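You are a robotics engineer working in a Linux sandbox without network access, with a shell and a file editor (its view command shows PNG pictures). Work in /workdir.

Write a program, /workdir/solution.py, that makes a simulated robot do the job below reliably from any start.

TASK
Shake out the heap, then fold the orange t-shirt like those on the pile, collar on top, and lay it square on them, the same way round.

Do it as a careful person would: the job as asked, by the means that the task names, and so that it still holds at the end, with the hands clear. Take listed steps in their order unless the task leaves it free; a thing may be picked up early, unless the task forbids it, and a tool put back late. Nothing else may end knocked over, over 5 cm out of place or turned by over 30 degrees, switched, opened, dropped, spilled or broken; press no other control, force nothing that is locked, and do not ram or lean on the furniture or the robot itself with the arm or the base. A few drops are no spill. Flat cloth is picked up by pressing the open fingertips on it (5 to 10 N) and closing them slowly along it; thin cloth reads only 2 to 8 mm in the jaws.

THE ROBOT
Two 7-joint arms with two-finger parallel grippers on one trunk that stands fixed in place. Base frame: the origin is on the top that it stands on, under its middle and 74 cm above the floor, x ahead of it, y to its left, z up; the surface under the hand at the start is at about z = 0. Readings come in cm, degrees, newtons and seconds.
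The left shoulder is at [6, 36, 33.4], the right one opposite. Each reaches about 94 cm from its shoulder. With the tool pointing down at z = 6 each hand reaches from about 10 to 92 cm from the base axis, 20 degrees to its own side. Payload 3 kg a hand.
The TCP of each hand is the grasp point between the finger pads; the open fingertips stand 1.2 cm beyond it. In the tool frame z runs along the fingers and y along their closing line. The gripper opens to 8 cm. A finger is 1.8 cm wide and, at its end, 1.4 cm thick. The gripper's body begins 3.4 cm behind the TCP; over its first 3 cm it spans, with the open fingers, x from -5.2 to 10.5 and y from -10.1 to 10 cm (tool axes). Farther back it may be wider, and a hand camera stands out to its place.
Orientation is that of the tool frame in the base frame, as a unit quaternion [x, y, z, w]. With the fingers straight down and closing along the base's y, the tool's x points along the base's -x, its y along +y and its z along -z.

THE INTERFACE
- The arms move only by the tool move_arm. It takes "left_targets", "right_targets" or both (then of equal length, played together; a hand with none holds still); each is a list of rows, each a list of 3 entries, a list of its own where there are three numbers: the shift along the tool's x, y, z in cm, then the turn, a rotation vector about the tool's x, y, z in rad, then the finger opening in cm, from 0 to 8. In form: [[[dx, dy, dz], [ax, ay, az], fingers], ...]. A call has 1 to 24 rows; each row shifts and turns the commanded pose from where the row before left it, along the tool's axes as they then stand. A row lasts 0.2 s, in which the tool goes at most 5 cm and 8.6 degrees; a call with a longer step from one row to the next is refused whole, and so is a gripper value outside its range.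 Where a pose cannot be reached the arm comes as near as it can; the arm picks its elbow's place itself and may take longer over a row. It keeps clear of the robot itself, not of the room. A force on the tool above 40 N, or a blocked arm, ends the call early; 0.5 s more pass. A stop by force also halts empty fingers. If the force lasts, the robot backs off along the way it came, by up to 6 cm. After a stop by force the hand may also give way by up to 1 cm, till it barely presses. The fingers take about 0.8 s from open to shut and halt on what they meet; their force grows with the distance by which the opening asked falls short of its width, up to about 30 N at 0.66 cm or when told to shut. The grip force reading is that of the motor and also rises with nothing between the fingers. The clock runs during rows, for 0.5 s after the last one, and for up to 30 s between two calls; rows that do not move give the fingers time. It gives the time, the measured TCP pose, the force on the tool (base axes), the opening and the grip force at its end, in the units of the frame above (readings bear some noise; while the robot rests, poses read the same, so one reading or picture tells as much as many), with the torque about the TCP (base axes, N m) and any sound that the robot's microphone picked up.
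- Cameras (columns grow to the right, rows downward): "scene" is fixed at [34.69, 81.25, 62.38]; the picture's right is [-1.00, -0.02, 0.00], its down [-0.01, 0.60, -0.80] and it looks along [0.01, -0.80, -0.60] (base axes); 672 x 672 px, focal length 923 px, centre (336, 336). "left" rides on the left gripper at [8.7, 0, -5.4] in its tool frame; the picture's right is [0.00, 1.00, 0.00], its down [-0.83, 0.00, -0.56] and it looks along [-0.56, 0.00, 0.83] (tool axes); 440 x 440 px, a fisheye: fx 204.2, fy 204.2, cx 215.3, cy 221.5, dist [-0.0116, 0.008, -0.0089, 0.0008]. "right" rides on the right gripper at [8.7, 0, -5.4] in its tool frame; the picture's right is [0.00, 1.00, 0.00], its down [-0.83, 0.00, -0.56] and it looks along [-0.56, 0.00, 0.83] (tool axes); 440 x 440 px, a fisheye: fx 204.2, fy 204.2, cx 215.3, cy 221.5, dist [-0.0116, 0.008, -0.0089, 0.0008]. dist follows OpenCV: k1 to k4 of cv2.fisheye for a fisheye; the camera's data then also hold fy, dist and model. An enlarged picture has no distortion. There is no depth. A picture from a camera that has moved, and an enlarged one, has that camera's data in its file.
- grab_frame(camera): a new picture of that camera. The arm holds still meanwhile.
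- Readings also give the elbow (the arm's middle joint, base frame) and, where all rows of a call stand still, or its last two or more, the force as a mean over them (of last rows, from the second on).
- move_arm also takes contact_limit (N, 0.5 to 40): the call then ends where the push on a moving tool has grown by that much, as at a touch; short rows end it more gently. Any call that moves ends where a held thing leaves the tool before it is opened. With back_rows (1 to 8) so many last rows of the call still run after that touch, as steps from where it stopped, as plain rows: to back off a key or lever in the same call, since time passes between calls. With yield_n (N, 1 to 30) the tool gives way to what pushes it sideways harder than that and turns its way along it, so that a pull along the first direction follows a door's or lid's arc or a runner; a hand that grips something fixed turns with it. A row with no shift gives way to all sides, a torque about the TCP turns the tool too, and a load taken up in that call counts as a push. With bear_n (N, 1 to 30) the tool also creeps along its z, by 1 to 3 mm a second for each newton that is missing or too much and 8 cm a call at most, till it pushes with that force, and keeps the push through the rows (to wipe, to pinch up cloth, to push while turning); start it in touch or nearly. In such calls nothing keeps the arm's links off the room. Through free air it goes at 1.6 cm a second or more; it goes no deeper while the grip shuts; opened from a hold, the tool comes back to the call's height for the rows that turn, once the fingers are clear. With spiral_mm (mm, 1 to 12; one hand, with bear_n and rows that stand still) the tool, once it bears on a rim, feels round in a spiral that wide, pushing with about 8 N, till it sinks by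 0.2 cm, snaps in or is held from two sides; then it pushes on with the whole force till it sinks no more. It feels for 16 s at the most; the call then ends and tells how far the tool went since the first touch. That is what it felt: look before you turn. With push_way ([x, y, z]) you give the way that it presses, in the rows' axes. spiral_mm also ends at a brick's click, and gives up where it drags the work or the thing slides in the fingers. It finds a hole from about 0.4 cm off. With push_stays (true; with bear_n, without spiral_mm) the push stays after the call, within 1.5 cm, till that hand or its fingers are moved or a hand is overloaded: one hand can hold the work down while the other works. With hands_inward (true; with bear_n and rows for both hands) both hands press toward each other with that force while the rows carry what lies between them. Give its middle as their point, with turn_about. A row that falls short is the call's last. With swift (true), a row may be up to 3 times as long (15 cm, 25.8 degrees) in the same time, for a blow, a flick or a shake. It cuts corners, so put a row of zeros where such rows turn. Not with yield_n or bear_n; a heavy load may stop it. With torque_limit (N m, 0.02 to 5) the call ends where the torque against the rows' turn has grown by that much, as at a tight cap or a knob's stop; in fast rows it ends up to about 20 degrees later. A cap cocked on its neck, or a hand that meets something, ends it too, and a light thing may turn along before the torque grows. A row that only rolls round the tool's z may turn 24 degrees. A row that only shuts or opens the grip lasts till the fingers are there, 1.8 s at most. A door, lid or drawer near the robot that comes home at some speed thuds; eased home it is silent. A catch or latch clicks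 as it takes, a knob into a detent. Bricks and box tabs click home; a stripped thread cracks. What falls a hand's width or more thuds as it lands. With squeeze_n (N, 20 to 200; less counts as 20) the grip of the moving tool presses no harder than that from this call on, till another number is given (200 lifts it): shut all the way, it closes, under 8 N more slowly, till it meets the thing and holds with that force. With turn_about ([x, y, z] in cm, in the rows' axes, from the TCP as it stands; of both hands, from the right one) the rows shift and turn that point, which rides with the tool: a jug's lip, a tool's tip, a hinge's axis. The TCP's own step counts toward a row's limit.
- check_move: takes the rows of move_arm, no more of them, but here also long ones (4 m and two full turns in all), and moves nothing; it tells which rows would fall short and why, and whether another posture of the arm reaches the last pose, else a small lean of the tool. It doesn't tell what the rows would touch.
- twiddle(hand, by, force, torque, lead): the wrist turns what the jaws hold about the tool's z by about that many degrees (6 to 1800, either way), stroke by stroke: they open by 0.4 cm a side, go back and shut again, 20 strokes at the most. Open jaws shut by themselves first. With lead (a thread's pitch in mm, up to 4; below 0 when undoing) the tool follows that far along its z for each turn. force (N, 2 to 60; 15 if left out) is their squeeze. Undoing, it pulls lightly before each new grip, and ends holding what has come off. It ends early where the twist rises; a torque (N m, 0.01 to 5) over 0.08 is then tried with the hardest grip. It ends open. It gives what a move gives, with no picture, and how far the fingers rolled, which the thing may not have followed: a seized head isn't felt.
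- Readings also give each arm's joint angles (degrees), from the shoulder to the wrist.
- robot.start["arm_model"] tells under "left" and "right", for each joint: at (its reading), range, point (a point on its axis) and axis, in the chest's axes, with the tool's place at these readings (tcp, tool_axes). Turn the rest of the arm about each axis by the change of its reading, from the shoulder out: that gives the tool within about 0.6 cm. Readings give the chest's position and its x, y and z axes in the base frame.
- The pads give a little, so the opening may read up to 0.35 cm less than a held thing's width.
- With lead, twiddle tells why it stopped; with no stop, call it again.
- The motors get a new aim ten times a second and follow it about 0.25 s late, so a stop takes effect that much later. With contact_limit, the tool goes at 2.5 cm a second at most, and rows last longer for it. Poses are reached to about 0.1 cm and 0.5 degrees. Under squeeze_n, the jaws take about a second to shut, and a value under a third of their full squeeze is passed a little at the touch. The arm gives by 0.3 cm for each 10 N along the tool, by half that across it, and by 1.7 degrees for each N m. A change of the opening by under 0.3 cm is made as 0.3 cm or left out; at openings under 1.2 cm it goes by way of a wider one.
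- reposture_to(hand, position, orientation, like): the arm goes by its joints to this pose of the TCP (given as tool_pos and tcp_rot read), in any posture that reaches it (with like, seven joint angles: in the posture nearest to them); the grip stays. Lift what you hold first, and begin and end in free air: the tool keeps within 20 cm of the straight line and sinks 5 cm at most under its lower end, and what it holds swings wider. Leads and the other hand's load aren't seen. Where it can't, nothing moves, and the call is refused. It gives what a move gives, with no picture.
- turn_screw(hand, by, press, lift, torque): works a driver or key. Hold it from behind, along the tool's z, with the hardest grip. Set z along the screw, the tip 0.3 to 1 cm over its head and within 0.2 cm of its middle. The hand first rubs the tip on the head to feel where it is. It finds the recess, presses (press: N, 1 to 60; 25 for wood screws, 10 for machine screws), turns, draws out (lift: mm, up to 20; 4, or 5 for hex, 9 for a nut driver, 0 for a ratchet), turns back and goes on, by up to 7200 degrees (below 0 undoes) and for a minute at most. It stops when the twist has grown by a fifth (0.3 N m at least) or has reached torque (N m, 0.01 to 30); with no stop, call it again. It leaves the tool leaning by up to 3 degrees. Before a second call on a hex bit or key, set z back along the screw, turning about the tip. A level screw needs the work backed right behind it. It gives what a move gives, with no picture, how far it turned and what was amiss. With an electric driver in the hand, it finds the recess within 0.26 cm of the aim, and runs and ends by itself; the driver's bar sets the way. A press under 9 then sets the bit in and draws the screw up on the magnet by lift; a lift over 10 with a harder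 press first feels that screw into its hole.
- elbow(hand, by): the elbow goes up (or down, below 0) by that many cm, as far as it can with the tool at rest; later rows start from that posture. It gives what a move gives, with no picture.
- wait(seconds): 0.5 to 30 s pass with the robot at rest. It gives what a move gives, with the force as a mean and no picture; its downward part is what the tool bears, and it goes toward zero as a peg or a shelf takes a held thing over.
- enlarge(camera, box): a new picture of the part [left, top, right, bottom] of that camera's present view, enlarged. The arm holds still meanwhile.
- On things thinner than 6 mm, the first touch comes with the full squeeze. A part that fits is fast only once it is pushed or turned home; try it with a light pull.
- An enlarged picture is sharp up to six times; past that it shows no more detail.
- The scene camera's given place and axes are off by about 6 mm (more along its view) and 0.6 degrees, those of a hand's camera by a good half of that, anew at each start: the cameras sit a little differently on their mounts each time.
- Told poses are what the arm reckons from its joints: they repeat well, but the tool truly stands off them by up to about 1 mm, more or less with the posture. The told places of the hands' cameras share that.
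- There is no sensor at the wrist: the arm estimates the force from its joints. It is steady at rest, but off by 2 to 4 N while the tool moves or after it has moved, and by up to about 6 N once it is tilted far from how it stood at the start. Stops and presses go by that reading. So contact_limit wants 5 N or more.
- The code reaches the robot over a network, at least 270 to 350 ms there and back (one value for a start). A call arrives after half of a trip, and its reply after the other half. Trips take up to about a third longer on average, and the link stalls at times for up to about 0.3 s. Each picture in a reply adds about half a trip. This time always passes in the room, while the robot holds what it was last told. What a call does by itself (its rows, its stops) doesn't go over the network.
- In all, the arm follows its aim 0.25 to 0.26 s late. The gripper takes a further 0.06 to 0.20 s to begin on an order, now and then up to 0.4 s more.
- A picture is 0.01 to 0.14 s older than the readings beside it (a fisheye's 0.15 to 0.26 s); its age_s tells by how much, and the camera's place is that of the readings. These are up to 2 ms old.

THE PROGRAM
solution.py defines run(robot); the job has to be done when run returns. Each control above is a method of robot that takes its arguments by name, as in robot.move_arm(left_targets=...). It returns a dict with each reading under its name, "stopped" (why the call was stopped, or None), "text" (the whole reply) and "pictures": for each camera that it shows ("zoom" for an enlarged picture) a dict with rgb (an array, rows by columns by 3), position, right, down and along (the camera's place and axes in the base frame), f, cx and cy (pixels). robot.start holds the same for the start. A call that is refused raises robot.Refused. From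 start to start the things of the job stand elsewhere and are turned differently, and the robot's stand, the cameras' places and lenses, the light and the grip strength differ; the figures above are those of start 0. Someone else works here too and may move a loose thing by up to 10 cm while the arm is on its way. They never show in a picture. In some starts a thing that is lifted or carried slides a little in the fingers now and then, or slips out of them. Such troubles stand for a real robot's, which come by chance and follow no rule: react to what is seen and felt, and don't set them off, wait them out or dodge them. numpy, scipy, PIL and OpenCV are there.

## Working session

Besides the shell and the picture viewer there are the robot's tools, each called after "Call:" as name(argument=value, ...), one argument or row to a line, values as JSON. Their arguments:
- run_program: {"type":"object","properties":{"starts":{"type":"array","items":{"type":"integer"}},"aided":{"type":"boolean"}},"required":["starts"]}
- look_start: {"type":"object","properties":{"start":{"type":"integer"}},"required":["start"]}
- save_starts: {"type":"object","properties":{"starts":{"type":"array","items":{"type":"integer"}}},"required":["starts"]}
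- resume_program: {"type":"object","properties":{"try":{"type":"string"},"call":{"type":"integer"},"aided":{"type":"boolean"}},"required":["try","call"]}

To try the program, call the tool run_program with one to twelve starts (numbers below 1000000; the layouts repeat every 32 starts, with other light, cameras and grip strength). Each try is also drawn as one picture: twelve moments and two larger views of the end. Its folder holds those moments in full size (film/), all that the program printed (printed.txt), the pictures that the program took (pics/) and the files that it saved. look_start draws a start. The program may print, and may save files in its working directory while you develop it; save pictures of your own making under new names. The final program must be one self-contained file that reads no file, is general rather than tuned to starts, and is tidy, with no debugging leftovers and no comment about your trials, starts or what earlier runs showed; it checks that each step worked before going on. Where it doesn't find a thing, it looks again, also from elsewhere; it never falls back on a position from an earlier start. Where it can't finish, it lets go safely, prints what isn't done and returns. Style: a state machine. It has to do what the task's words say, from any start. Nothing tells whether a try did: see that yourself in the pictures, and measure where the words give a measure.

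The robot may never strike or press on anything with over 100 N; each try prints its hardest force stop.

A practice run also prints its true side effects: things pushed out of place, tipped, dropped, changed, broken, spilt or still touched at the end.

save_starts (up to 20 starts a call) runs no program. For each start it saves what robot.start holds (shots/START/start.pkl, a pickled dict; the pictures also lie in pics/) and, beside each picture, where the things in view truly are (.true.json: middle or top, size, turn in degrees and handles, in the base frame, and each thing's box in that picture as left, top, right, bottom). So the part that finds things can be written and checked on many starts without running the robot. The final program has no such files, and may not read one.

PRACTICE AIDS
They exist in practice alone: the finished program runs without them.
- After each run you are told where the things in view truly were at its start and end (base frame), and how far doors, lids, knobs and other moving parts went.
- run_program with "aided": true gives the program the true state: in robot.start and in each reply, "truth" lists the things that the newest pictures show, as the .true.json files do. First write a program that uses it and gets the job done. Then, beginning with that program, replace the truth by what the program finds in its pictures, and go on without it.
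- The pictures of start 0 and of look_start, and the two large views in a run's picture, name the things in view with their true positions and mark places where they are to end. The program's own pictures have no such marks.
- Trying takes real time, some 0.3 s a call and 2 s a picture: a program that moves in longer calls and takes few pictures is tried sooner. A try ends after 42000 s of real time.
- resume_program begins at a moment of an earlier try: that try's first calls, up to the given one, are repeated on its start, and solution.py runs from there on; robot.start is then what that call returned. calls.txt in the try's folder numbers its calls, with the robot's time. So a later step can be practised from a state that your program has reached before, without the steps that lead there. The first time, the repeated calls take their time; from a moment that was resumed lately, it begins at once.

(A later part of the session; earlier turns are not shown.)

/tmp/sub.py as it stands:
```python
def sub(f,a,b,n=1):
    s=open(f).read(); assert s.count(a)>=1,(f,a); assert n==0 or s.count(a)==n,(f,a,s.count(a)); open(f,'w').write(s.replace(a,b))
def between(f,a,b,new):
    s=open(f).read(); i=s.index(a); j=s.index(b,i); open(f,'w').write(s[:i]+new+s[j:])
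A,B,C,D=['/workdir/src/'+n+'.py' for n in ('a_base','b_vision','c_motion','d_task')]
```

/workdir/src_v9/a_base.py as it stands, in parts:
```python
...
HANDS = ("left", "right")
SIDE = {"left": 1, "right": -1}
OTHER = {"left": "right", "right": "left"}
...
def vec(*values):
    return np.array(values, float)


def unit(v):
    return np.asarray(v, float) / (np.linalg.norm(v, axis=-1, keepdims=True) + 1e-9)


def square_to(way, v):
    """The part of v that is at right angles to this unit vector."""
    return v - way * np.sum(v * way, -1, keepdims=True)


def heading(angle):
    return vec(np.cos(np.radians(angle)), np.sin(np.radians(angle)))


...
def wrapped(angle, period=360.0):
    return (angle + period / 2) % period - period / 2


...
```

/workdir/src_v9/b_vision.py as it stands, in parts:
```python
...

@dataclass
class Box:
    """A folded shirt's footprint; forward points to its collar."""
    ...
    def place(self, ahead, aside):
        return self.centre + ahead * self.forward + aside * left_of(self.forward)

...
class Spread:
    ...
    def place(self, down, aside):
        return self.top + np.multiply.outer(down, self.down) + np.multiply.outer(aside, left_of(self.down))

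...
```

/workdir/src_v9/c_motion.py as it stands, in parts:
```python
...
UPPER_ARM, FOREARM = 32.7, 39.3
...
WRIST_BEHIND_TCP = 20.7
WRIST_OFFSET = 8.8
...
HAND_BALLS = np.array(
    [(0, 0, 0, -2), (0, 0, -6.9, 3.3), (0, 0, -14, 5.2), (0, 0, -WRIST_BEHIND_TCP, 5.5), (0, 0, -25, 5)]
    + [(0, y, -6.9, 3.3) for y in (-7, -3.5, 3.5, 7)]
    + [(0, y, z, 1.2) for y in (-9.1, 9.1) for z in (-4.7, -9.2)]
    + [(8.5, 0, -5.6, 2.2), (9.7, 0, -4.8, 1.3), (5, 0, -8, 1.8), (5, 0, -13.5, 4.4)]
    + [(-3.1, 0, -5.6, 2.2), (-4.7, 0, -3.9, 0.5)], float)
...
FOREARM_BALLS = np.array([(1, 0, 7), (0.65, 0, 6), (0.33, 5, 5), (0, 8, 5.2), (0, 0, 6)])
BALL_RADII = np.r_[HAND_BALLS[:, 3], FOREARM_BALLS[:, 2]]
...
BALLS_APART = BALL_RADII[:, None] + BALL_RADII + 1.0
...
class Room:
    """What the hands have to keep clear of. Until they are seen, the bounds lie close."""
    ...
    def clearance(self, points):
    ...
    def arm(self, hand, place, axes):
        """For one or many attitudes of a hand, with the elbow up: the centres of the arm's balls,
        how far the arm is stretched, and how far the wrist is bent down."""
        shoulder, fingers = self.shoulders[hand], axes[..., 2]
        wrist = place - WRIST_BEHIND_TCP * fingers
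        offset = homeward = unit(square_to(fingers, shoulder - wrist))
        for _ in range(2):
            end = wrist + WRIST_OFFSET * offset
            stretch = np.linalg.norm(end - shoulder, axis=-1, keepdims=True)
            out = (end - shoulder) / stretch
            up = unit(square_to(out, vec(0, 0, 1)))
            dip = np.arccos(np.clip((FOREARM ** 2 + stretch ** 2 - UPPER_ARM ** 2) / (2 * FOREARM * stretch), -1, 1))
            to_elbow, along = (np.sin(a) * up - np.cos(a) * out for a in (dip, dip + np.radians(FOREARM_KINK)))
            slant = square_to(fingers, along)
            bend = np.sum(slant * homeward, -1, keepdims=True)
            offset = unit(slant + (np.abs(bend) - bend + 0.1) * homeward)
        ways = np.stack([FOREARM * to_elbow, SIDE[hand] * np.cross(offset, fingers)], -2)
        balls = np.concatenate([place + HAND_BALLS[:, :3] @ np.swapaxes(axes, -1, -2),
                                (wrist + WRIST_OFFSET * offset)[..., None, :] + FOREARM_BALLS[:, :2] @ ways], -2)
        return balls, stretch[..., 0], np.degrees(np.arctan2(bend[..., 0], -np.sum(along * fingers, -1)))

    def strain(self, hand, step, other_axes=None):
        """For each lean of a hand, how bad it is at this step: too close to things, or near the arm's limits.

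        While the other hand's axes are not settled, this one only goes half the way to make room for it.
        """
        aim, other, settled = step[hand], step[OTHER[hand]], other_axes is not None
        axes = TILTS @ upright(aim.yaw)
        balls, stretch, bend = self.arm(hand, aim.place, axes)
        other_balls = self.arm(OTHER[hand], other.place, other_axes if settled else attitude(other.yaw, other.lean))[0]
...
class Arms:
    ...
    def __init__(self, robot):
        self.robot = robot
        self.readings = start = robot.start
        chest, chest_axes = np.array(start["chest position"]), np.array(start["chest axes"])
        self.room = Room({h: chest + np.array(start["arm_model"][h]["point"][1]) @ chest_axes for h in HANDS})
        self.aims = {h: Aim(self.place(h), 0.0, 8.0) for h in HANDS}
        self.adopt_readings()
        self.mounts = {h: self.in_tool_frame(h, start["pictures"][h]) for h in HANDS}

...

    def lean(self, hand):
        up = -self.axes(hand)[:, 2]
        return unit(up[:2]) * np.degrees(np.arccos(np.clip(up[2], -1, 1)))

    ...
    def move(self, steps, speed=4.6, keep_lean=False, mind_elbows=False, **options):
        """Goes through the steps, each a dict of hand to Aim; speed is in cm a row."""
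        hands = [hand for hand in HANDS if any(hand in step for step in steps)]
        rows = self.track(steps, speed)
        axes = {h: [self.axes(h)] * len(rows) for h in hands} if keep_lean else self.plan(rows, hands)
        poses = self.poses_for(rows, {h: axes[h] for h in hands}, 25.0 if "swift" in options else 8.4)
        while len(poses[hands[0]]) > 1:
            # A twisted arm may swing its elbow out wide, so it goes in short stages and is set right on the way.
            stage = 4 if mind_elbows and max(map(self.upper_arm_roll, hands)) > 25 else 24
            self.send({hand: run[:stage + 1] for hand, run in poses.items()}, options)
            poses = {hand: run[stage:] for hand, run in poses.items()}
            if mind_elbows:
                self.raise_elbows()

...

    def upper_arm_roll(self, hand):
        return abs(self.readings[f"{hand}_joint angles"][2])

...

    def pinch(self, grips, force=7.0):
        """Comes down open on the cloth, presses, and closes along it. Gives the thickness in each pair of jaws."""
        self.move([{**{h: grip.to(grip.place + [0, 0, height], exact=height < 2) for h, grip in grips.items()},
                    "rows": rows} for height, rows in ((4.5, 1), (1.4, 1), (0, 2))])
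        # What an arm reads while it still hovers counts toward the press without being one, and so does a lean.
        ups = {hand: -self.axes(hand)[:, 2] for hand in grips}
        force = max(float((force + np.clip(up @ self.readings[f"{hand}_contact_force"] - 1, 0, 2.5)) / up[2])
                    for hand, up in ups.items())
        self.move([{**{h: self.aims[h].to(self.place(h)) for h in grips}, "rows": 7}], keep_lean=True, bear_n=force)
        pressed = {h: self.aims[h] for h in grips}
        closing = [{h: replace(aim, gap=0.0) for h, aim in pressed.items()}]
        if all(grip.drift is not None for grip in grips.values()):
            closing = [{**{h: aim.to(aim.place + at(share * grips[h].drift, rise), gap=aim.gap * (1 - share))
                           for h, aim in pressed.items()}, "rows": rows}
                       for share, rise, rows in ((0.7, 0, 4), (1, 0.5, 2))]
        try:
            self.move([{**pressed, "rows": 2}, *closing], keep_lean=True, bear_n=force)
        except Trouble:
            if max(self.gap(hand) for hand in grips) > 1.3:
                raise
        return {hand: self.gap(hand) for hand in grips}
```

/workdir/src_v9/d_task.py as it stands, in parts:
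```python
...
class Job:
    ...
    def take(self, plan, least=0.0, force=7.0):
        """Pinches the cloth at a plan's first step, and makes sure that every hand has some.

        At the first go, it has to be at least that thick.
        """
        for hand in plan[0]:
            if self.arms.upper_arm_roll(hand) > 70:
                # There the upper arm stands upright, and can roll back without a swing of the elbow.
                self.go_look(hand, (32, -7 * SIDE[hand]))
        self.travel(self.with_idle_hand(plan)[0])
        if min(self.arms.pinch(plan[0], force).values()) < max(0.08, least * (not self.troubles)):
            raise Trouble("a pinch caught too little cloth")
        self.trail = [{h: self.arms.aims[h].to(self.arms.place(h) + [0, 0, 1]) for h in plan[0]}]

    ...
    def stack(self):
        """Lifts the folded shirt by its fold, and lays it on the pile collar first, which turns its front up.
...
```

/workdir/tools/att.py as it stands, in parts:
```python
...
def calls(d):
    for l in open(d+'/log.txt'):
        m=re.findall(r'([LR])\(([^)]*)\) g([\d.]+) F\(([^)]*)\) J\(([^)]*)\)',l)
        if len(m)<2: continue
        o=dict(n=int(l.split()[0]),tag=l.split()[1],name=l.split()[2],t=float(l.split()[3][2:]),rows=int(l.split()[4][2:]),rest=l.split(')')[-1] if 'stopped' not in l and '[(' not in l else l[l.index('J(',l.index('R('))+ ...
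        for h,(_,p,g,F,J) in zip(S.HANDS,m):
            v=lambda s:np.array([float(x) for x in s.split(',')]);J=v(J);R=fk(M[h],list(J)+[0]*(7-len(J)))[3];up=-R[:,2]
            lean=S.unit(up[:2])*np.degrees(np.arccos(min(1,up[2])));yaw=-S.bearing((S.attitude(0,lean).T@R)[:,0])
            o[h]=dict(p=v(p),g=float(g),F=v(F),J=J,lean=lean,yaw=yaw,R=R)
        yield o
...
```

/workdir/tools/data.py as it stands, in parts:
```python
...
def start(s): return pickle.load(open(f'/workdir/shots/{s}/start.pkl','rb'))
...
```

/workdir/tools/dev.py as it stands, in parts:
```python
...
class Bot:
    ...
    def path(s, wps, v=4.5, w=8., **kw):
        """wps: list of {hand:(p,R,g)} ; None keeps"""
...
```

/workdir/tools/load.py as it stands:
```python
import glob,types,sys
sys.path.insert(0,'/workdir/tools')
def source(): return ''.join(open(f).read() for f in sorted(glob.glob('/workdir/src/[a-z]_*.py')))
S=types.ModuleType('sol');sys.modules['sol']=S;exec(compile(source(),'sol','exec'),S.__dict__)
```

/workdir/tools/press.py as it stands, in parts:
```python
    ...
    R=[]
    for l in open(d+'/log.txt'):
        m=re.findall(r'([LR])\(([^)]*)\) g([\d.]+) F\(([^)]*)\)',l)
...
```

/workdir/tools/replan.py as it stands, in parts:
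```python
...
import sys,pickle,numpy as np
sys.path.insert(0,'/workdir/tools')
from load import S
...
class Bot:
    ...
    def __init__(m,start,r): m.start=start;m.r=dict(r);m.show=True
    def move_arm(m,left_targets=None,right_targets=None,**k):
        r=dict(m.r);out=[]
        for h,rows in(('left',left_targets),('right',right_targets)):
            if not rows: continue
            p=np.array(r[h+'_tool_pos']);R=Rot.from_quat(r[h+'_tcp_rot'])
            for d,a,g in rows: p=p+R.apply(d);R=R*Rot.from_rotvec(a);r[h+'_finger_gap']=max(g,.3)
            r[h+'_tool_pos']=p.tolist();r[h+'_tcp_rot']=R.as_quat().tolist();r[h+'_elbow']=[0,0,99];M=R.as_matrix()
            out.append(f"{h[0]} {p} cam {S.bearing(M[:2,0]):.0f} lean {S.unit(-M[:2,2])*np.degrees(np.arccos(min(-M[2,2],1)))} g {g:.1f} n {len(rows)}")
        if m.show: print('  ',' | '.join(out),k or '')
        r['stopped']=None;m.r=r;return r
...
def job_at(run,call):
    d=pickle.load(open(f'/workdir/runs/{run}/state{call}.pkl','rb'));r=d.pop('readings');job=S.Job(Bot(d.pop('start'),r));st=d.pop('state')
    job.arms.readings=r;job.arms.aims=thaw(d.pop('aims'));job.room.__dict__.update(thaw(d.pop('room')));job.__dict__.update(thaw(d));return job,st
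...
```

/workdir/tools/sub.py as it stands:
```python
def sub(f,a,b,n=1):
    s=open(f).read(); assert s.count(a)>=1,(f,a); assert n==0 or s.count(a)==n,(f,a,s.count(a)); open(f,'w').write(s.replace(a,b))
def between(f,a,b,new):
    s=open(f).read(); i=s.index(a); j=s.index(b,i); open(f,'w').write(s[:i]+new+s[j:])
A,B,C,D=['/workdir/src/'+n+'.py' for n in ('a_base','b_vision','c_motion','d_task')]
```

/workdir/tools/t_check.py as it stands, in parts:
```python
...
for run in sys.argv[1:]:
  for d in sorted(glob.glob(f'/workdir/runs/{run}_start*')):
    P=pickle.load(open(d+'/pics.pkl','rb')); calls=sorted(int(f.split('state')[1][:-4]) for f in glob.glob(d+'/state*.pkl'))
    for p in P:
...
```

```bash
cd /workdir && cat > /tmp/e10.py <<'E'
import sys; sys.path.insert(0,'/workdir/tools')
from sub import *
sub(C,'''@dataclass
class Aim:''','''def arm_balls(hand, place, axes, offset, to_elbow):
    """The centres of an arm's balls. offset points from the wrist to the forearm's end, to_elbow on from there."""
    fingers = axes[..., 2]
    end = place - WRIST_BEHIND_TCP * fingers + WRIST_OFFSET * offset
    ways = np.stack([FOREARM * to_elbow, SIDE[hand] * np.cross(offset, fingers)], -2)
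    return np.concatenate([place + HAND_BALLS[:, :3] @ np.swapaxes(axes, -1, -2),
                           end[..., None, :] + FOREARM_BALLS[:, :2] @ ways], -2)


class Linkage:
    """An arm's seven joints, after the robot's own model of it."""
    WEIGHTS = 0.005 * vec(1, 1, 3, 1, 1, 1, 1)

    def __init__(self, start, hand):
        model, chest_axes = start["arm_model"][hand], np.array(start["chest axes"])
        self.hand = hand
        self.start_joints, self.limits = np.array(model["at"]), np.array(model["range"]).T
        self.points = start["chest position"] + np.array([*model["point"], model["tcp"]]) @ chest_axes
        self.spindles = np.array(model["axis"]) @ chest_axes
        self.tool = (np.array(model["tool_axes"]) @ chest_axes).T

    def pose(self, joints):
        """A point on each joint's axis followed by the TCP, the ways of those axes, and the tool's axes."""
        points, spindles, tool = self.points.copy(), self.spindles.copy(), self.tool
        for k, angle in enumerate(joints - self.start_joints):
            turn = Rotation.from_rotvec(angle * spindles[k], degrees=True).as_matrix()
            points[k:] = points[k] + (points[k:] - points[k]) @ turn.T
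            spindles[k:], tool = spindles[k:] @ turn.T, turn @ tool
        return points, spindles, tool

    def balls(self, joints):
        (*_, elbow, end, _, wrist, place), _, tool = self.pose(joints)
        return arm_balls(self.hand, place, tool, unit(square_to(tool[:, 2], end - wrist)), unit(elbow - end))

    def nearest(self, wish, now):
        """The joint angles nearest to wish that leave the tool where it is now; now itself if none are found."""
        (*_, place), _, tool = self.pose(now)
        joints = wish
        for _ in range(20):
            points, spindles, axes = self.pose(joints)
            errors = np.r_[place - points[-1], 20 * Rotation.from_matrix(tool @ axes.T).as_rotvec()]
            slopes = np.radians(np.c_[np.cross(spindles, points[-1] - points[:-1]), 20 * spindles]).T
            step = np.linalg.lstsq(np.r_[slopes, np.diag(self.WEIGHTS)], np.r_[errors, self.WEIGHTS * (wish - joints)],
                                   rcond=None)[0]
            joints = np.clip(joints + step / max(1, np.abs(step).max() / 15), *self.limits)
        return joints if np.linalg.norm(errors) < 0.3 else now

    def untwisted(self, now):
        """The posture for the same tool pose with the rolls of upper arm and forearm taken out: the elbow is up."""
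        joints = now
        for _ in range(2):
            swing, lift, upper_roll, elbow, fore_roll, bend, tool_roll = joints
            joints = self.nearest(vec(wrapped(swing + upper_roll), lift * heading(upper_roll)[0], 0, elbow, 0,
                                      max(bend * heading(fore_roll)[0], 25), tool_roll + fore_roll), now)
        return joints


@dataclass
class Aim:''')
between(C,"        ways = np.stack([FOREARM * to_elbow, SIDE[hand] * np.cross(offset, fingers)], -2)\n        balls =","    def strain",
'''        return (arm_balls(hand, place, axes, offset, to_elbow), stretch[..., 0],
                np.degrees(np.arctan2(bend[..., 0], -np.sum(along * fingers, -1))))

''')
sub(C,'''        chest, chest_axes = np.array(start["chest position"]), np.array(start["chest axes"])
        self.room = Room({h: chest + np.array(start["arm_model"][h]["point"][1]) @ chest_axes for h in HANDS})
''','''        self.linkages = {h: Linkage(start, h) for h in HANDS}
        self.room = Room({h: self.linkages[h].points[1] for h in HANDS})
''')
sub(C,'''    def lean(self, hand):''','''    def joints(self, hand):
        return np.array(self.readings[f"{hand}_joint angles"])

    def lean(self, hand):''')
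between(C,"    def upper_arm_roll","    def pinch",'''    def twist(self, hand):
        """How far an arm's shoulder or forearm is turned from the posture with the elbow up."""
        now = self.joints(hand)
        return np.abs((self.linkages[hand].untwisted(now) - now) * [1, 0, 1, 0, 0.3, 0, 0]).max()

    def has_room_to_turn(self, hand, goal):
        """Whether the arm can go to these joint angles without its hand straying or anything coming close."""
        way = np.array([self.linkages[hand].balls(joints) for joints in np.linspace(self.joints(hand), goal, 9)])
        other = self.linkages[OTHER[hand]].balls(self.joints(OTHER[hand]))
        apart = (np.linalg.norm(way[:, :, None] - other, axis=-1) - BALLS_APART).min(-1)
        room = np.minimum(np.minimum(self.room.clearance(way), way[..., 2]) - BALL_RADII, apart + 2)
        stray = np.linalg.norm(way[:, 0] - way[0, 0], axis=1).max()
        return (room > np.minimum(room[0] - 0.3, 2.0)).all() and stray < min(5.0, self.place(hand)[2] / 3)

    def raise_elbows(self):
        """Brings arms that have wandered into twisted postures back, in several turns where room is short."""
        for hand in HANDS * 3:
            if self.twist(hand) < 18:
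                continue
            linkage, now = self.linkages[hand], self.joints(hand)
            best = linkage.untwisted(now)
            goals = [linkage.nearest(now + share * (best - now), now) for share in (1, 0.6, 0.3)]
            goals = [goal for goal in goals if np.abs(goal - now).max() > 8 and self.has_room_to_turn(hand, goal)]
            if goals:
                with suppress(self.robot.Refused):
                    self.readings = self.robot.reposture_to(hand=hand, position=self.place(hand).tolist(), like=goals[0].tolist(),
                                                            orientation=self.readings[f"{hand}_tcp_rot"])

''')
sub(C,"max(map(self.upper_arm_roll, hands)) > 25","max(map(self.twist, hands)) > 25")
sub(D,"self.arms.upper_arm_roll(hand) > 70","self.arms.twist(hand) > 60")
E
python3 /tmp/e10.py && cat > tools/t_untwist.py <<'E'
# t_untwist.py RUN.. : what raise_elbows would do at logged joint states
import sys,glob,re,pickle,time,numpy as np
sys.path.insert(0,'/workdir/tools')
from replan import job_at,S
from scipy.spatial.transform import Rotation as Rot
np.set_printoptions(precision=0,suppress=True,linewidth=200)
class B:
    class Refused(Exception): pass
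    def __init__(s,a): s.a=a; s.n=[]
    def reposture_to(s,hand,position,orientation,like):
        r=dict(s.a.readings); r[hand+'_joint angles']=like; s.n.append(hand[0]); return r
tot=[]
for run in sys.argv[1:]:
  for d in sorted(glob.glob(f'/workdir/runs/{run}_start*' if '_' not in run else f'/workdir/runs/{run}')):
    calls=sorted(int(f.split('state')[1][:-4]) for f in glob.glob(d+'/state*.pkl')); job,_=job_at(d.split('/')[-1],calls[2]); A=job.arms
    for l in open(d+'/log.txt'):
        J=re.findall(r'J\(([^)]*)\)',l)
        if len(J)!=2 or 'move_arm' not in l: continue
        r=dict(A.readings)
        for h,j in zip(S.HANDS,J):
            q=np.array([float(x) for x in j.split(',')]); p,_,T=A.linkages[h].pose(q)
            r[h+'_joint angles']=q.tolist(); r[h+'_tool_pos']=p[-1].tolist(); r[h+'_tcp_rot']=Rot.from_matrix(T).as_quat().tolist()
        A.readings=r; A.robot=b=B(A)
        if min(A.place(h)[2] for h in S.HANDS)<10: continue
        t0={h:A.twist(h) for h in S.HANDS}; q0={h:A.joints(h) for h in S.HANDS}; c=time.process_time()
        A.raise_elbows(); c=time.process_time()-c
        for h in S.HANDS:
            t1=A.twist(h); tot.append((t0[h],t1,b.n.count(h[0]),c))
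            if t1>=18 or b.n.count(h[0])>1 or abs(A.joints(h)[2])>18 or A.joints(h)[5]<5: print(d[-7:],*l.split()[:2],h[0],A.place(h),q0[h],'->',A.joints(h),'tw %.0f %.0f'%(t0[h],t1),'hops',b.n.count(h[0]))
tot=np.array(tot); print(len(tot),'twisted',(tot[:,0]>=18).sum(),'left',(tot[:,1]>=18).sum(),'hops',tot[:,2].sum(),'cpu max %.2f'%tot[:,3].max())
E
python3 tools/t_untwist.py 030 | cut -c1-170
```

```text
tart514 52 spread_out r [  7. -13.  41.] [ 32. -72.  26. 152.  32. 105.  46.] -> [ 80. -62.  -2. 155.   9.  89.  80.] tw 48 0 hops 2
tart516 72 fold_hem r [58. -6. 13.] [ 155.  -35. -129.  126.   -8.   21.  -64.] -> [130. -90. -96. 119. -84.  61. -23.] tw 133 106 hops 3
tart516 79 fold_hem r [20. -8. 14.] [117. -44. -90. 170.  -9.  28. -46.] -> [117. -44. -90. 170.  -9.  28. -46.] tw 89 89 hops 0
tart516 110 stack r [ 33. -45.  11.] [  -8.  -10.  -19.  168.   32.   38. -136.] -> [  -8.  -10.  -19.  168.   32.   38. -136.] tw 18 18 hops 0
tart516 111 stack r [ 33. -44.  17.] [ -12.  -19.  -19.  164.   21.   56. -125.] -> [ -12.  -19.  -19.  164.   21.   56. -125.] tw 17 17 hops 0
tart517 48 fold_side r [24. 17. 13.] [ 24.  27.  47. 127. -42.  34. 101.] -> [ 65.  18.   7. 129. -12.  27.  81.] tw 49 8 hops 2
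tart518 95 stack l [ 25. -40.  12.] [ 47.  56.  34.  82.   3.  31. -14.] -> [ 47.  56.  34.  82.   3.  31. -14.] tw 28 28 hops 0
tart518 96 stack l [ 24. -40.  18.] [ 44.  52.  38.  82.   6.  39. -14.] -> [ 58.  46.  19.  81.  28.  42. -26.] tw 33 13 hops 1
tart518 99 check l [ 27. -33.  20.] [54. 37. 19. 90. 12. 49. -6.] -> [54. 37. 19. 90. 12. 49. -6.] tw 16 16 hops 0
tart518 104 stack l [ 22. -42.  13.] [ 53.  59.  30.  72.  18.  42. -20.] -> [ 58.  57.  23.  71.  26.  43. -24.] tw 24 17 hops 1
tart519 90 stack l [ 57. -29.  29.] [ 81.  46. -38.  79.  38.  30. -68.] -> [ 53.  39.  -1.  81.  -6.  25. -43.] tw 37 0 hops 2
tart519 91 stack l [ 57. -31.  28.] [ 82.  51. -40.  75.  36.  27. -65.] -> [ 55.  43.  -3.  77. -15.  23. -37.] tw 37 0 hops 2
tart521 44 spread_out r [  7. -13.  41.] [ 32. -73.  26. 152.  32. 105.  45.] -> [ 68. -63.   7. 155.  15.  92.  71.] tw 49 13 hops 2
tart521 56 fold_side r [23. 18. 13.] [ 30.  25.  39. 130. -58.  21. 119.] -> [ 68.  19.   3. 134. -27.  11.  98.] tw 45 7 hops 2
tart521 63 fold_side r [22.  5. 13.] [ 57.  31.  22. 112. -27.  91.  95.] -> [ 57.  31.  22. 112. -27.  91.  95.] tw 23 23 hops 0
tart521 89 fold_side l [23.  1. 12.] [ 159.   15.  -87.  156.   19.   28. -129.] -> [  65.   -0.    0.  156.  -14.   27. -105.] tw 94 0 hops 2
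tart521 89 fold_side r [47. -4. 13.] [ 89.  23. -50. 132.  30.  37.  20.] -> [ 37.  14.   0. 133.   0.  33.  41.] tw 52 0 hops 2
tart521 92 inspect_sides l [23.  0. 15.] [ 164.   41.  -92.  152.   60.   49. -150.] -> [ 164.   41.  -92.  152.   60.   49. -150.] tw 100 100 hops 0
tart521 94 inspect_sides l [25.  0. 18.] [ 162.   43.  -98.  149.   58.   59. -130.] -> [ 162.   43.  -98.  149.   58.   59. -130.] tw 100 100 hops 0
tart521 96 inspect_sides l [27.  1. 21.] [ 162.   43. -104.  147.   53.   63. -106.] -> [ 162.   43. -104.  147.   53.   63. -106.] tw 104 104 hops 0
tart521 98 inspect_sides l [28.  1. 24.] [ 158.   42. -107.  142.   50.   72.  -85.] -> [ 158.   42. -107.  142.   50.   72.  -85.] tw 107 107 hops 0
tart521 100 inspect_sides l [30.  0. 27.] [ 156.   43. -110.  138.   48.   76.  -63.] -> [ 156.   43. -110.  138.   48.   76.  -63.] tw 110 110 hops 0
tart521 102 inspect_sides l [31.  1. 30.] [ 152.   46. -112.  134.   47.   83.  -42.] -> [ 152.   46. -112.  134.   47.   83.  -42.] tw 112 112 hops 0
tart521 104 inspect_sides l [33.  1. 33.] [ 150.   44. -114.  130.   44.   86.  -18.] -> [ 150.   44. -114.  130.   44.   86.  -18.] tw 114 114 hops 0
tart521 106 inspect_sides l [34.  1. 36.] [ 148.   42. -115.  125.   42.   89.    5.] -> [ 148.   42. -115.  125.   42.   89.    5.] tw 115 115 hops 0
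tart521 108 inspect_sides l [35.  1. 38.] [ 154.   33. -119.  123.   33.   86.   22.] -> [ 154.   33. -119.  123.   33.   86.   22.] tw 119 119 hops 0
tart521 113 draw_in l [35. -8. 38.] [141.  26. -99. 111.  32.  84.  32.] -> [ 53.  -2.  -0. 113.   8.  76.  50.] tw 99 0 hops 2
tart521 152 stack l [ 23. -38.  13.] [ 40.  55.  41.  88.  10.  34. -12.] -> [ 56.  48.  21.  86.  36.  39. -26.] tw 35 14 hops 1
tart521 153 stack l [ 23. -37.  18.] [ 36.  52.  45.  88.  12.  41. -12.] -> [ 65.  42.   6.  85.  50.  52. -31.] tw 39 0 hops 2
tart521 155 check l [ 24. -31.  20.] [52. 35. 20. 94. 23. 54. -6.] -> [52. 35. 20. 94. 23. 54. -6.] tw 17 17 hops 0
tart522 60 fold_side r [22.  6. 13.] [ 29.  11.  40. 141. -16.  41.  83.] -> [ 59.   8.  11. 141.  -8.  40.  77.] tw 41 12 hops 2
tart523 44 spread_out r [  7. -14.  39.] [ 37. -72.  25. 156.  31. 101.  48.] -> [ 69. -64.   6. 158.  15.  89.  71.] tw 43 11 hops 2
tart523 58 spread_out r [ 29. -14.  50.] [-91.  51. 153. 131. -21.  96.  69.] -> [-91.  51. 153. 131. -21.  96.  69.] tw 153 153 hops 0
tart523 59 spread_out r [ 29. -14.  51.] [-91.  50. 153. 130. -21.  96.  69.] -> [-91.  50. 153. 130. -21.  96.  69.] tw 153 153 hops 0
tart523 60 spread_out l [ 7. 14. 38.] [ 30. -72.  30. 154.  32. 106.  44.] -> [ 67. -61.   8. 157.  15.  92.  70.] tw 50 13 hops 2
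tart523 60 spread_out r [  7. -14.  38.] [-71.  65. 159. 157.  -8.  90. 100.] -> [-71.  65. 159. 157.  -8.  90. 100.] tw 160 160 hops 0
tart523 63 spread_out l [45. 12. 12.] [-64. -29. 108. 150.   7.  18.  40.] -> [-64. -29. 108. 150.   7.  18.  40.] tw 109 109 hops 0
tart523 63 spread_out r [ 44. -12.  13.] [-92. -10. 127. 148.   1.  25.  35.] -> [-70. -22. 109. 147.  29.  29.  15.] tw 128 109 hops 1
tart523 66 inspect_sides r [ 42. -17.  20.] [-102.   19.  127.  153.  -23.   41.   44.] -> [-82.  37. 106. 151. -47.  52.  61.] tw 130 109 hops 1
tart523 67 inspect_sides l [36.  2. 34.] [-83.  21. 135. 132. -12.  67.  59.] -> [-83.  21. 135. 132. -12.  67.  59.] tw 135 135 hops 0
tart523 67 inspect_sides r [ 37. -27.  34.] [-119.   50.  141.  150.  -26.   78.   42.] -> [-119.   50.  141.  150.  -26.   78.   42.] tw 141 141 hops 0
tart523 69 inspect_sides l [34.  0. 38.] [-82.  22. 137. 128. -11.  72.  62.] -> [-82.  22. 137. 128. -11.  72.  62.] tw 137 137 hops 0
tart523 69 inspect_sides r [ 36. -29.  38.] [-138.   47.  156.  148.  -15.   81.   29.] -> [-99.  70. 133. 145. -39.  98.  57.] tw 156 133 hops 1
tart523 73 fold_side r [ 36. -36.  38.] [-134.   56.  145.  148.  -26.   87.   28.] -> [-134.   56.  145.  148.  -26.   87.   28.] tw 145 145 hops 0
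tart523 76 fold_side r [ 36. -23.  37.] [-124.   41.  151.  144.  -13.   83.   38.] -> [-124.   41.  151.  144.  -13.   83.   38.] tw 151 151 hops 0
tart523 78 fold_side r [36. -6. 38.] [-97.  24. 144. 130.  -7.  76.  52.] -> [-97.  24. 144. 130.  -7.  76.  52.] tw 144 144 hops 0
tart523 82 fold_side l [45. 14. 13.] [ 134.  -22. -106.  146.  -68.   40.   84.] -> [ 134.  -22. -106.  146.  -68.   40.   84.] tw 105 105 hops 0
tart523 84 fold_side l [45. 14. 11.] [ 147.  -20. -118.  145.  -73.   39.   91.] -> [ 147.  -20. -118.  145.  -73.   39.   91.] tw 116 116 hops 0
tart523 85 recover l [45. 14. 11.] [ 147.  -20. -118.  145.  -73.   39.   91.] -> [ 147.  -20. -118.  145.  -73.   39.   91.] tw 116 116 hops 0
tart523 86 recover l [45. 14. 11.] [ 147.  -20. -118.  145.  -73.   39.   91.] -> [ 147.  -20. -118.  145.  -73.   39.   91.] tw 116 116 hops 0
tart523 87 recover l [45. 14. 11.] [ 147.  -20. -118.  145.  -73.   39.   91.] -> [ 147.  -20. -118.  145.  -73.   39.   91.] tw 116 116 hops 0
tart523 87 recover r [21. 16. 20.] [131.  20. -50. 124. 158.  -7. -70.] -> [131.  20. -50. 124. 158.  -7. -70.] tw 0 0 hops 0
tart523 90 inspect_sides l [43. 12. 17.] [116. -21. -87. 148. -42.  37.  64.] -> [116. -21. -87. 148. -42.  37.  64.] tw 87 87 hops 0
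tart523 90 inspect_sides r [23.  8. 23.] [106.   8. -26. 126. 150. -26. -74.] -> [ 87.   7.  -5. 127. 142. -27. -66.] tw 59 57 hops 2
tart523 93 inspect_sides l [42.  9. 22.] [119. -39. -82. 140. -43.  59.  67.] -> [119. -39. -82. 140. -43.  59.  67.] tw 83 83 hops 0
tart523 93 inspect_sides r [24.  4. 25.] [ 87.   4. -15. 125. 165. -33. -96.] -> [ 87.   4. -15. 125. 165. -33. -96.] tw 55 55 hops 0
tart523 95 inspect_sides l [41. 10. 21.] [119. -39. -82. 141. -43.  59.  68.] -> [119. -39. -82. 141. -43.  59.  68.] tw 83 83 hops 0
tart523 95 inspect_sides r [24.  4. 25.] [ 87.   4. -15. 125. 165. -33. -96.] -> [ 87.   4. -15. 125. 165. -33. -96.] tw 55 55 hops 0
tart523 97 inspect_sides l [42.  9. 22.] [119. -39. -82. 140. -43.  59.  67.] -> [119. -39. -82. 140. -43.  59.  67.] tw 83 83 hops 0
tart523 97 inspect_sides r [24.  4. 25.] [ 87.   4. -15. 125. 165. -33. -96.] -> [ 87.   4. -15. 125. 165. -33. -96.] tw 55 55 hops 0
tart523 99 inspect_sides l [42.  9. 22.] [119. -39. -82. 140. -43.  59.  67.] -> [119. -39. -82. 140. -43.  59.  67.] tw 83 83 hops 0
tart523 99 inspect_sides r [24.  4. 25.] [ 87.   4. -15. 125. 165. -33. -96.] -> [ 87.   4. -15. 125. 165. -33. -96.] tw 55 55 hops 0
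tart523 101 inspect_sides l [42.  9. 22.] [119. -39. -82. 140. -43.  59.  67.] -> [119. -39. -82. 140. -43.  59.  67.] tw 83 83 hops 0
tart523 101 inspect_sides r [24.  4. 25.] [ 87.   4. -15. 125. 165. -33. -96.] -> [ 87.   4. -15. 125. 165. -33. -96.] tw 55 55 hops 0
tart523 103 inspect_sides l [42.  9. 21.] [120. -41. -83. 140. -44.  60.  69.] -> [120. -41. -83. 140. -44.  60.  69.] tw 84 84 hops 0
tart523 103 inspect_sides r [24.  4. 25.] [ 87.   4. -15. 125. 165. -33. -96.] -> [ 87.   4. -15. 125. 165. -33. -96.] tw 55 55 hops 0
1006 twisted 431 left 45 hops 407.0 cpu max 0.26
```

```bash
cd /workdir && cat > /tmp/flip.py <<'E'
import sys,glob,re,pickle,time,numpy as np
sys.path.insert(0,'/workdir/tools')
from replan import job_at,S
np.set_printoptions(precision=0,suppress=True,linewidth=200)
rows=[]
for run in ('027','028','029','030'):
  for d in sorted(glob.glob(f'/workdir/runs/{run}_start*')):
    st=pickle.load(open(d+'/state0.pkl','rb'))['start']; LK={h:S.Linkage(st,h) for h in S.HANDS}; prev=None
    for l in open(d+'/log.txt'):
        J=re.findall(r'J\(([^)]*)\)',l)
        if len(J)!=2: continue
        Q={h:np.array([float(x) for x in j.split(',')]) for h,j in zip(S.HANDS,J)}
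        if prev and 'move_arm' in l:
            for h in S.HANDS:
                a,b=prev[h],Q[h]
                if abs(a[2])>60 or np.abs(a-b).max()<10: continue
                ua,ub=LK[h].untwisted(a),LK[h].untwisted(b)
                rows.append((run,d[-3:],l.split()[0],l.split()[1],h[0],a,b,(ua-a)[[0,2]],(ub-b)[[0,2]],ua[1],ub[1],LK[h].pose(a)[0][-1],LK[h].pose(b)[0][-1]))
        prev=Q
pickle.dump(rows,open('/tmp/flip.pkl','wb'))
for r in rows:
    if abs(r[6][2])>65: print(*r[:7],'tw',r[7],'J2c %.0f %.0f'%r[9:11],r[11],r[12])
cross=[r for r in rows if r[9]*r[10]<0 or min(abs(r[9]),abs(r[10]))<12]
t0=np.array([np.abs(r[7]).max() for r in cross]);t1=np.array([np.abs(r[8]).max() for r in cross])
for a,b in ((0,6),(6,12),(12,18),(18,25),(25,35),(35,70)):
    m=(t0>=a)&(t0<b); print(a,b,m.sum(),'end twist pct50/90/99',np.percentile(t1[m],[50,90,99]),'>45:',(t1[m]>45).sum(),'>70:',(t1[m]>70).sum())
E
python3 /tmp/flip.py | cut -c1-200
```

```text
027 420 44 turn_over r [  81.   27.  -39.  147.   53.   35. -193.] [ 144.   67. -142.  123.   38.  114.  -92.] tw [-48.  42.] J2c 20 -40 [ 36. -14.   2.] [ 29. -13.  52.]
027 424 75 fold_hem l [-20.  28.  57. 157.  11.  19. -63.] [-30.  23.  66. 157.  14.  25. -65.] tw [ 64. -54.] J2c 14 9 [27.  7.  5.] [29.  8.  7.]
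027 437 39 turn_over r [  87.   28.  -40.  147.   56.   36. -184.] [ 144.   66. -140.  120.   41.  114.  -88.] tw [-50.  43.] J2c 20 -36 [ 33. -12.   2.] [29. -9. 53.]
027 445 155 fold_hem r [-36.  42.  60. 152. -18.  10. -10.] [-50.  39.  76. 154. -15.  18.  -8.] tw [ 74. -58.] J2c 16 5 [36. -5.  7.] [36. -6. 13.]
028 457 52 fold_side r [ -5. -40.  14. 145.   9.  84.   3.] [-52. -29. 130. 131.  38.  22.  51.] tw [ 17. -14.] J2c -39 18 [ 36. -29.  38.] [22. 18. 13.]
028 457 88 draw_in r [-28.  31.  60. 154.  38.  11.  32.] [-45.  18.  79. 156.  44.  23.  33.] tw [ 64. -58.] J2c 15 4 [35. -8.  5.] [35. -9. 11.]
028 477 58 spread_out r [ 26. -75.  31. 152.  33. 110.  40.] [-84. -44. 135. 145.  46.   6.  13.] tw [ 55. -32.] J2c -61 24 [  7. -14.  40.] [ 45. -14.   2.]
029 496 97 stack l [ 50. -31. -12. 140.   0.  78.  40.] [ 86. -23. -71. 166.   3.  31. -76.] tw [-13.  11.] J2c -30 -9 [34. 13. 38.] [34. 19. 13.]
029 497 55 fold_side r [ -6. -41.  15. 146.  10.  84.   2.] [-59. -28. 132. 127.  38.  35.  46.] tw [ 19. -15.] J2c -39 18 [ 36. -29.  38.] [23. 17. 13.]
029 497 109 pat r [  2. -42. -36. 165.   6.  62. -58.] [  19.  -21.  -70.  167.    9.   57. -110.] tw [-31.  33.] J2c -35 -8 [ 33. -44.  26.] [ 26. -45.  13.]
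029 509 55 spread_out r [-13.  32.  36. 140. -80.  27.  96.] [-90.  49. 154. 128. -20.  97.  69.] tw [ 51. -48.] J2c 25 -42 [ 44. -14.   2.] [ 28. -13.  52.]
029 509 77 spread_out l [ 31. -75.  29. 156.  35. 104.  44.] [-84. -41. 132. 146.  11.   9.  43.] tw [ 50. -30.] J2c -63 24 [ 7. 13. 38.] [44. 13.  2.]
029 509 81 inspect_sides r [-30.  13.  56. 150. -50.  20.  71.] [-113.   60.  140.  147.  -31.   90.   46.] tw [ 61. -57.] J2c 6 -43 [ 44. -13.  12.] [ 36. -29.  38.]
029 509 90 fold_side l [ 23. -42. -19. 146. -11.  85.  12.] [ 132.  -14. -106.  150.  -63.   27.   82.] tw [-23.  19.] J2c -39 3 [36. 36. 38.] [44. 14. 13.]
029 509 96 fold_side r [ 25.  19.  47. 155.  62.   6.   7.] [  6.   2.  67. 158.  86.  19. -10.] tw [ 47. -45.] J2c 13 1 [18.  1.  5.] [18.  1. 11.]
029 510 132 stack r [ 45. -50. -57. 157. -24.  59. -56.] [ 73. -27. -86. 172. -20.  50. -54.] tw [-54.  55.] J2c -29 -6 [ 40. -38.  27.] [ 23. -31.   9.]
030 514 106 stack r [ 36.  15. -59. 153.  44.  49.   3.] [ 41.  -2. -74. 156.  18.  49.  17.] tw [-63.  60.] J2c 7 -1 [ 37. -47.   8.] [ 34. -50.  11.]
030 516 72 fold_hem r [ 35. -43. -20. 147.  -6.  81.  22.] [ 155.  -35. -129.  126.   -8.   21.  -64.] tw [-24.  19.] J2c -40 22 [ 36. -28.  38.] [58. -6. 13.]
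030 516 101 stack r [  7. -22.  -8. 133.  -3.  80.   1.] [  33.  -25.  -69.  166.    8.   53. -109.] tw [-9.  8.] J2c -22 -10 [ 45. -38.  38.] [ 31. -41.  14.]
030 518 117 stack r [-13. -38.  -4. 145.  -5.  83. -15.] [  15.  -22.  -72.  162.   -8.   53. -149.] tw [-5.  4.] J2c -38 -8 [ 35. -47.  38.] [ 26. -54.  13.]
030 521 48 inspect_sides r [-25.  17.  51. 141. -46.  26.  66.] [-48.   7.  74. 147. -20.  28.  42.] tw [ 55. -52.] J2c 10 2 [ 49. -12.  13.] [ 47. -15.  16.]
030 521 89 fold_side l [ 131.   25.  -55.  151.   30.   27. -136.] [ 159.   15.  -87.  156.   19.   28. -129.] tw [-64.  53.] J2c 12 -0 [22.  1.  6.] [23.  1. 12.]
030 522 83 draw_in r [-23.  29.  55. 147.  37.  13. -34.] [-33.  16.  67. 148.  43.  24. -33.] tw [ 56. -52.] J2c 17 7 [41. -7.  7.] [41. -7. 13.]
030 522 108 stack r [ 45. -26. -56. 146.  11.  49.  54.] [  69.  -13. -105.  164.    6.   42.   31.] tw [-56.  54.] J2c -14 3 [ 49. -38.  28.] [ 29. -45.   7.]
030 523 58 spread_out r [-18.  35.  41. 138. -91.  30. 102.] [-91.  51. 153. 131. -21.  96.  69.] tw [ 51. -49.] J2c 26 -43 [ 46. -13.   2.] [ 29. -14.  50.]
030 523 61 spread_out l [ 30. -72.  30. 154.  32. 106.  44.] [-88. -42. 133. 144.  11.   8.  41.] tw [ 50. -31.] J2c -60 26 [ 7. 14. 38.] [46. 13.  2.]
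030 523 82 fold_side l [ 18. -42. -14. 146.  -8.  85.   9.] [ 134.  -22. -106.  146.  -68.   40.   84.] tw [-17.  14.] J2c -41 5 [36. 36. 39.] [45. 14. 13.]
0 6 905 end twist pct50/90/99 [ 8. 20. 39.] >45: 4 >70: 1
6 12 676 end twist pct50/90/99 [10. 25. 46.] >45: 8 >70: 0
12 18 507 end twist pct50/90/99 [15. 29. 52.] >45: 12 >70: 2
18 25 459 end twist pct50/90/99 [18. 29. 49.] >45: 7 >70: 3
25 35 270 end twist pct50/90/99 [26. 40. 59.] >45: 17 >70: 0
35 70 217 end twist pct50/90/99 [ 36.  60. 142.] >45: 60 >70: 15
```

```bash
cd /workdir && cat > /tmp/dl.py <<'E'
import sys,glob,re,pickle,time,numpy as np
sys.path.insert(0,'/workdir/tools')
from replan import job_at,S
np.set_printoptions(precision=1,suppress=True,linewidth=200)
for run,c in (('030_start523',93),('030_start523',87),('030_start523',63),('030_start516',79)):
  job,_=job_at(run,c); A=job.arms
  for h in S.HANDS:
    L=A.linkages[h]; now=A.joints(h); best=L.untwisted(now); print(run,c,h,now,best)
    for sh in (1,.6,.3):
        g=L.nearest(now+sh*(best-now),now)
        way=np.array([L.balls(j) for j in np.linspace(now,g,9)]); other=A.linkages[S.OTHER[h]].balls(A.joints(S.OTHER[h]))
        apart=(np.linalg.norm(way[:,:,None]-other,axis=-1)-S.BALLS_APART).min(-1); room=np.minimum(A.room.clearance(way),way[...,2])-S.BALL_RADII
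        print('   ',sh,g,'stray %.1f'%np.linalg.norm(way[:,0]-way[0,0],axis=1).max(),'apart',apart.min(1)[[0,2,4,6,8]],'room',room.min(1)[[0,2,4,6,8]],'elbow z',way[[0,4,8],-5,2])
E
python3 /tmp/dl.py; python3 tools/replan.py 030_start523 72 | cut -c1-200
```

```text
030_start523 93 left [119.  -39.4 -82.4 140.4 -42.8  58.9  67.4] [ 35.7  -5.4  -0.1 143.3   4.3  46.2  32.7]
    1 [ 35.7  -5.4  -0.1 143.3   4.3  46.2  32.7] stray 9.2 apart [-0.2 -2.  -4.2 -6.9 -4.5] room [1.6 2.3 2.6 2.8 1.6] elbow z [58.5 65.  65.6]
    0.6 [ 69.   -6.4 -33.6 143.3  -0.6  46.1  36.4] stray 5.4 apart [-0.2 -2.2 -4.1 -5.7 -4.4] room [1.6 1.9 2.3 2.3 1.6] elbow z [58.5 64.2 65.6]
    0.3 [ 95.2 -10.6 -60.  143.2  -8.4  46.5  42.2] stray 2.3 apart [-0.2 -1.8 -3.2 -4.2 -4. ] room [1.6 1.7 1.8 1.8 1.6] elbow z [58.5 63.2 65.2]
030_start523 93 right [ 87.3   4.5 -15.  125.1 164.9 -32.7 -96.2] [ 63.3 -16.8   2.2 158.  -18.6  20.1  81.8]
    1 [ 63.3 -16.8   2.2 158.  -18.7  20.   81.9] stray 14.8 apart [-0.2 -1.6 -5.6 -2.4  5.3] room [6.  8.6 6.9 2.8 2.4] elbow z [64.3 65.7 66. ]
    0.6 [ 61.9 -16.9   3.9 158.1 -17.3  19.9  80.8] stray 14.7 apart [-0.2 -1.5 -5.5 -2.4  5.3] room [6.  8.6 6.9 2.8 2.3] elbow z [64.3 65.7 66. ]
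    0.3 [ 80.6   4.4  -7.9 125.2 163.5 -32.8 -94.8] stray 0.0 apart [-0.2 -0.3 -0.3 -0.3 -0.3] room [6. 6. 6. 6. 6.] elbow z [64.3 64.3 64.3]
030_start523 87 left [ 147.2  -20.  -117.9  144.8  -73.2   39.2   91. ] [ 31.5   8.9  -1.9 147.  -55.6  24.5  81.1]
    1 [ 31.5   8.9  -1.9 147.1 -55.7  24.4  81.3] stray 10.4 apart [4.3 4.8 3.  1.5 1.9] room [ 1.4 -0.8 -1.2 -0.6  1.4] elbow z [61.8 65.3 63.4]
    0.6 [ 76.7  12.2 -45.7 148.9 -41.6  18.3  71.7] stray 7.7 apart [ 4.3  4.2  1.9 -0.1 -0.5] room [ 1.4  0.2 -0.   0.3  1.4] elbow z [61.8 65.  63.1]
    0.3 [ 147.2  -20.  -117.9  144.8  -73.2   39.2   91. ] stray 0.0 apart [4.3 4.3 4.3 4.3 4.3] room [1.4 1.4 1.4 1.4 1.4] elbow z [61.8 61.8 61.8]
030_start523 87 right [131.4  19.9 -49.8 124.1 157.9  -6.7 -70.1] [131.4  19.9 -49.8 124.1 157.9  -6.7 -70.1]
    1 [131.4  19.9 -49.8 124.1 157.9  -6.7 -70.1] stray 0.0 apart [4.3 4.3 4.3 4.3 4.3] room [-1.7 -1.7 -1.7 -1.7 -1.7] elbow z [61.3 61.3 61.3]
    0.6 [131.4  19.9 -49.8 124.1 157.9  -6.7 -70.1] stray 0.0 apart [4.3 4.3 4.3 4.3 4.3] room [-1.7 -1.7 -1.7 -1.7 -1.7] elbow z [61.3 61.3 61.3]
    0.3 [131.4  19.9 -49.8 124.1 157.9  -6.7 -70.1] stray 0.0 apart [4.3 4.3 4.3 4.3 4.3] room [-1.7 -1.7 -1.7 -1.7 -1.7] elbow z [61.3 61.3 61.3]
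030_start523 63 left [-64.3 -28.9 107.8 149.9   6.8  18.3  40.1] [ 36.2   7.3  -1.4 145.8 -53.5  30.5  82.6]
    1 [ 36.2   7.3  -1.4 145.8 -53.6  30.4  82.7] stray 11.8 apart [ 0.4  0.   0.2 -1.1  0.4] room [2.3 2.2 2.3 2.2 2.3] elbow z [59.9 65.4 63.7]
    0.6 [ -5.8   9.8  40.4 144.9 -60.8  35.5  87.1] stray 8.2 apart [ 0.4 -1.8 -1.  -1.1  0.4] room [2.3 2.4 2.4 2.2 2.3] elbow z [59.9 64.9 63.5]
    0.3 [-65.2 -27.3 107.8 150.    2.1  18.2  43.5] stray 0.0 apart [0.4 0.4 0.4 0.4 0.4] room [2.3 2.3 2.3 2.4 2.4] elbow z [59.9 60.1 60.3]
030_start523 63 right [-92.5 -10.5 127.3 147.7   0.7  25.1  34.8] [ 32.7   6.3  -0.7 147.2 -18.   26.4  48.2]
    1 [ 32.7   6.3  -0.7 147.2 -18.   26.4  48.2] stray 6.3 apart [0.4 1.6 2.5 0.8 0.4] room [1.4 0.3 0.3 0.8 1.4] elbow z [63.6 65.1 63.9]
    0.6 [-18.2  10.   48.3 146.1 -32.4  29.6  58.4] stray 5.5 apart [0.4 1.2 2.  1.2 0.4] room [1.4 0.5 0.2 0.5 1.4] elbow z [63.6 65.  63.6]
    0.3 [-70.3 -23.2 109.2 146.4  29.5  28.8  14.3] stray 1.0 apart [0.4 0.6 0.7 0.7 0.3] room [1.4 1.5 1.5 1.5 1.4] elbow z [63.6 62.5 61.4]
030_start516 79 left [ 23.3  -8.3  19.4 164.4  59.4  59.   83.4] [ 43.6  -8.   -1.3 164.7  57.3  56.7  84.9]
    1 [ 43.6  -7.9  -1.3 164.7  57.3  56.7  84.8] stray 0.1 apart [5.6 5.6 5.6 5.6 5.6] room [5.2 5.3 5.3 5.3 5.2] elbow z [65.8 65.9 65.9]
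    0.6 [ 35.5  -8.    7.  164.6  58.1  57.6  84.2] stray 0.0 apart [5.6 5.6 5.6 5.6 5.6] room [5.2 5.3 5.3 5.3 5.3] elbow z [65.8 65.9 65.9]
    0.3 [ 29.4  -8.1  13.2 164.5  58.8  58.3  83.8] stray 0.0 apart [5.6 5.6 5.6 5.6 5.6] room [5.2 5.2 5.3 5.3 5.3] elbow z [65.8 65.8 65.9]
030_start516 79 right [117.1 -44.3 -89.8 170.5  -9.3  27.9 -45.9] [ 49.3  -9.   -1.5 165.5  61.7  49.9 -94. ]
    1 [ 49.3  -9.   -1.5 165.5  61.8  49.9 -94.1] stray 6.6 apart [5.6 6.3 7.1 6.3 5.6] room [2.2 1.7 2.3 4.6 5.3] elbow z [56.1 64.2 65.9]
    0.6 [ 83.9 -11.5 -37.2 166.3  56.2  44.5 -90.5] stray 3.4 apart [5.6 5.9 6.1 5.8 5.6] room [2.2 1.1 3.4 5.  5.1] elbow z [56.1 63.1 65.7]
    0.3 [111.2 -24.3 -69.  168.6  37.6  33.7 -77.8] stray 0.7 apart [5.6 5.7 5.7 5.7 5.6] room [2.2 1.3 1.  2.3 3.3] elbow z [56.1 60.4 63.4]
fold_side
   l [36. -7. 38.] cam -180 lean [5. 0.] g 8.0 n 3 | r [ 36. -36.  38.] cam -180 lean [5. 0.] g 8.0 n 3 
   l [36.   5.9 38. ] cam 180 lean [10. -0.] g 8.0 n 4 | r [ 36.  -23.1  38. ] cam 180 lean [10.  0.] g 8.0 n 4 
   l [36.  23.1 38. ] cam 180 lean [10. -0.] g 8.0 n 4 | r [36.  -5.9 38. ] cam 180 lean [10.  0.] g 8.0 n 4 
   l [36. 36. 38.] cam 180 lean [10. -0.] g 8.0 n 3 | r [36.  7. 38.] cam 180 lean [10.  0.] g 8.0 n 3 
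   l [39.6 27.8 28.6] cam -180 lean [ 5. -0.] g 6.3 n 4 | r [29.8 11.5 28.6] cam -179 lean [  5. -15.] g 6.3 n 4 
   l [43.2 19.7 19.2] cam -180 lean [0. 0.] g 4.6 n 4 | r [23.5 16.  19.2] cam -177 lean [ 10. -35.] g 4.6 n 4 
   l [45.6 14.3 13. ] cam 179 lean [-15. -10.] g 3.5 n 3 | r [19.3 18.9 13. ] cam -176 lean [ 10. -45.] g 3.5 n 3 
   l [45.  14.1  2.8] cam 179 lean [-15.  -5.] g 3.5 n 10 | r [19.3 18.9  2.3] cam -180 lean [ 0. -0.] g 3.5 n 10 
   l [45.  14.1  2.8] cam 179 lean [-15.  -5.] g 3.5 n 7 | r [19.3 18.9  2.3] cam -180 lean [ 0. -0.] g 3.5 n 7 {'bear_n': 7.579226210305058}
   l [45.  12.5  3.3] cam 179 lean [-15.  -5.] g 0.0 n 8 | r [19.4 17.3  2.8] cam -180 lean [ 0. -0.] g 0.0 n 8 {'bear_n': 7.579226210305058}
   l [45.6  4.9  2.6] cam 177 lean [-20. -15.] g 0.0 n 16 | r [19.4  2.2  2.6] cam -177 lean [ 15. -20.] g 0.0 n 16 
   l [44.1  3.8  6.7] cam 177 lean [-20. -15.] g 3.0 n 7 | r [20.5  0.7  6.7] cam -177 lean [ 15. -20.] g 3.0 n 7 
   l [44.1  3.8 12.7] cam 179 lean [-15. -10.] g 3.0 n 3 | r [20.5  0.7 12.7] cam -179 lean [  5. -20.] g 3.0 n 3 
inspect_sides
```

```bash
cd /workdir && python3 tools/rows.py 030 521 522 523 s=6 box=2,62,-27,27 tags=inspect_sides,inspect_packet per=5 grid=0
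```

```text
(1080, 1620, 3)
```

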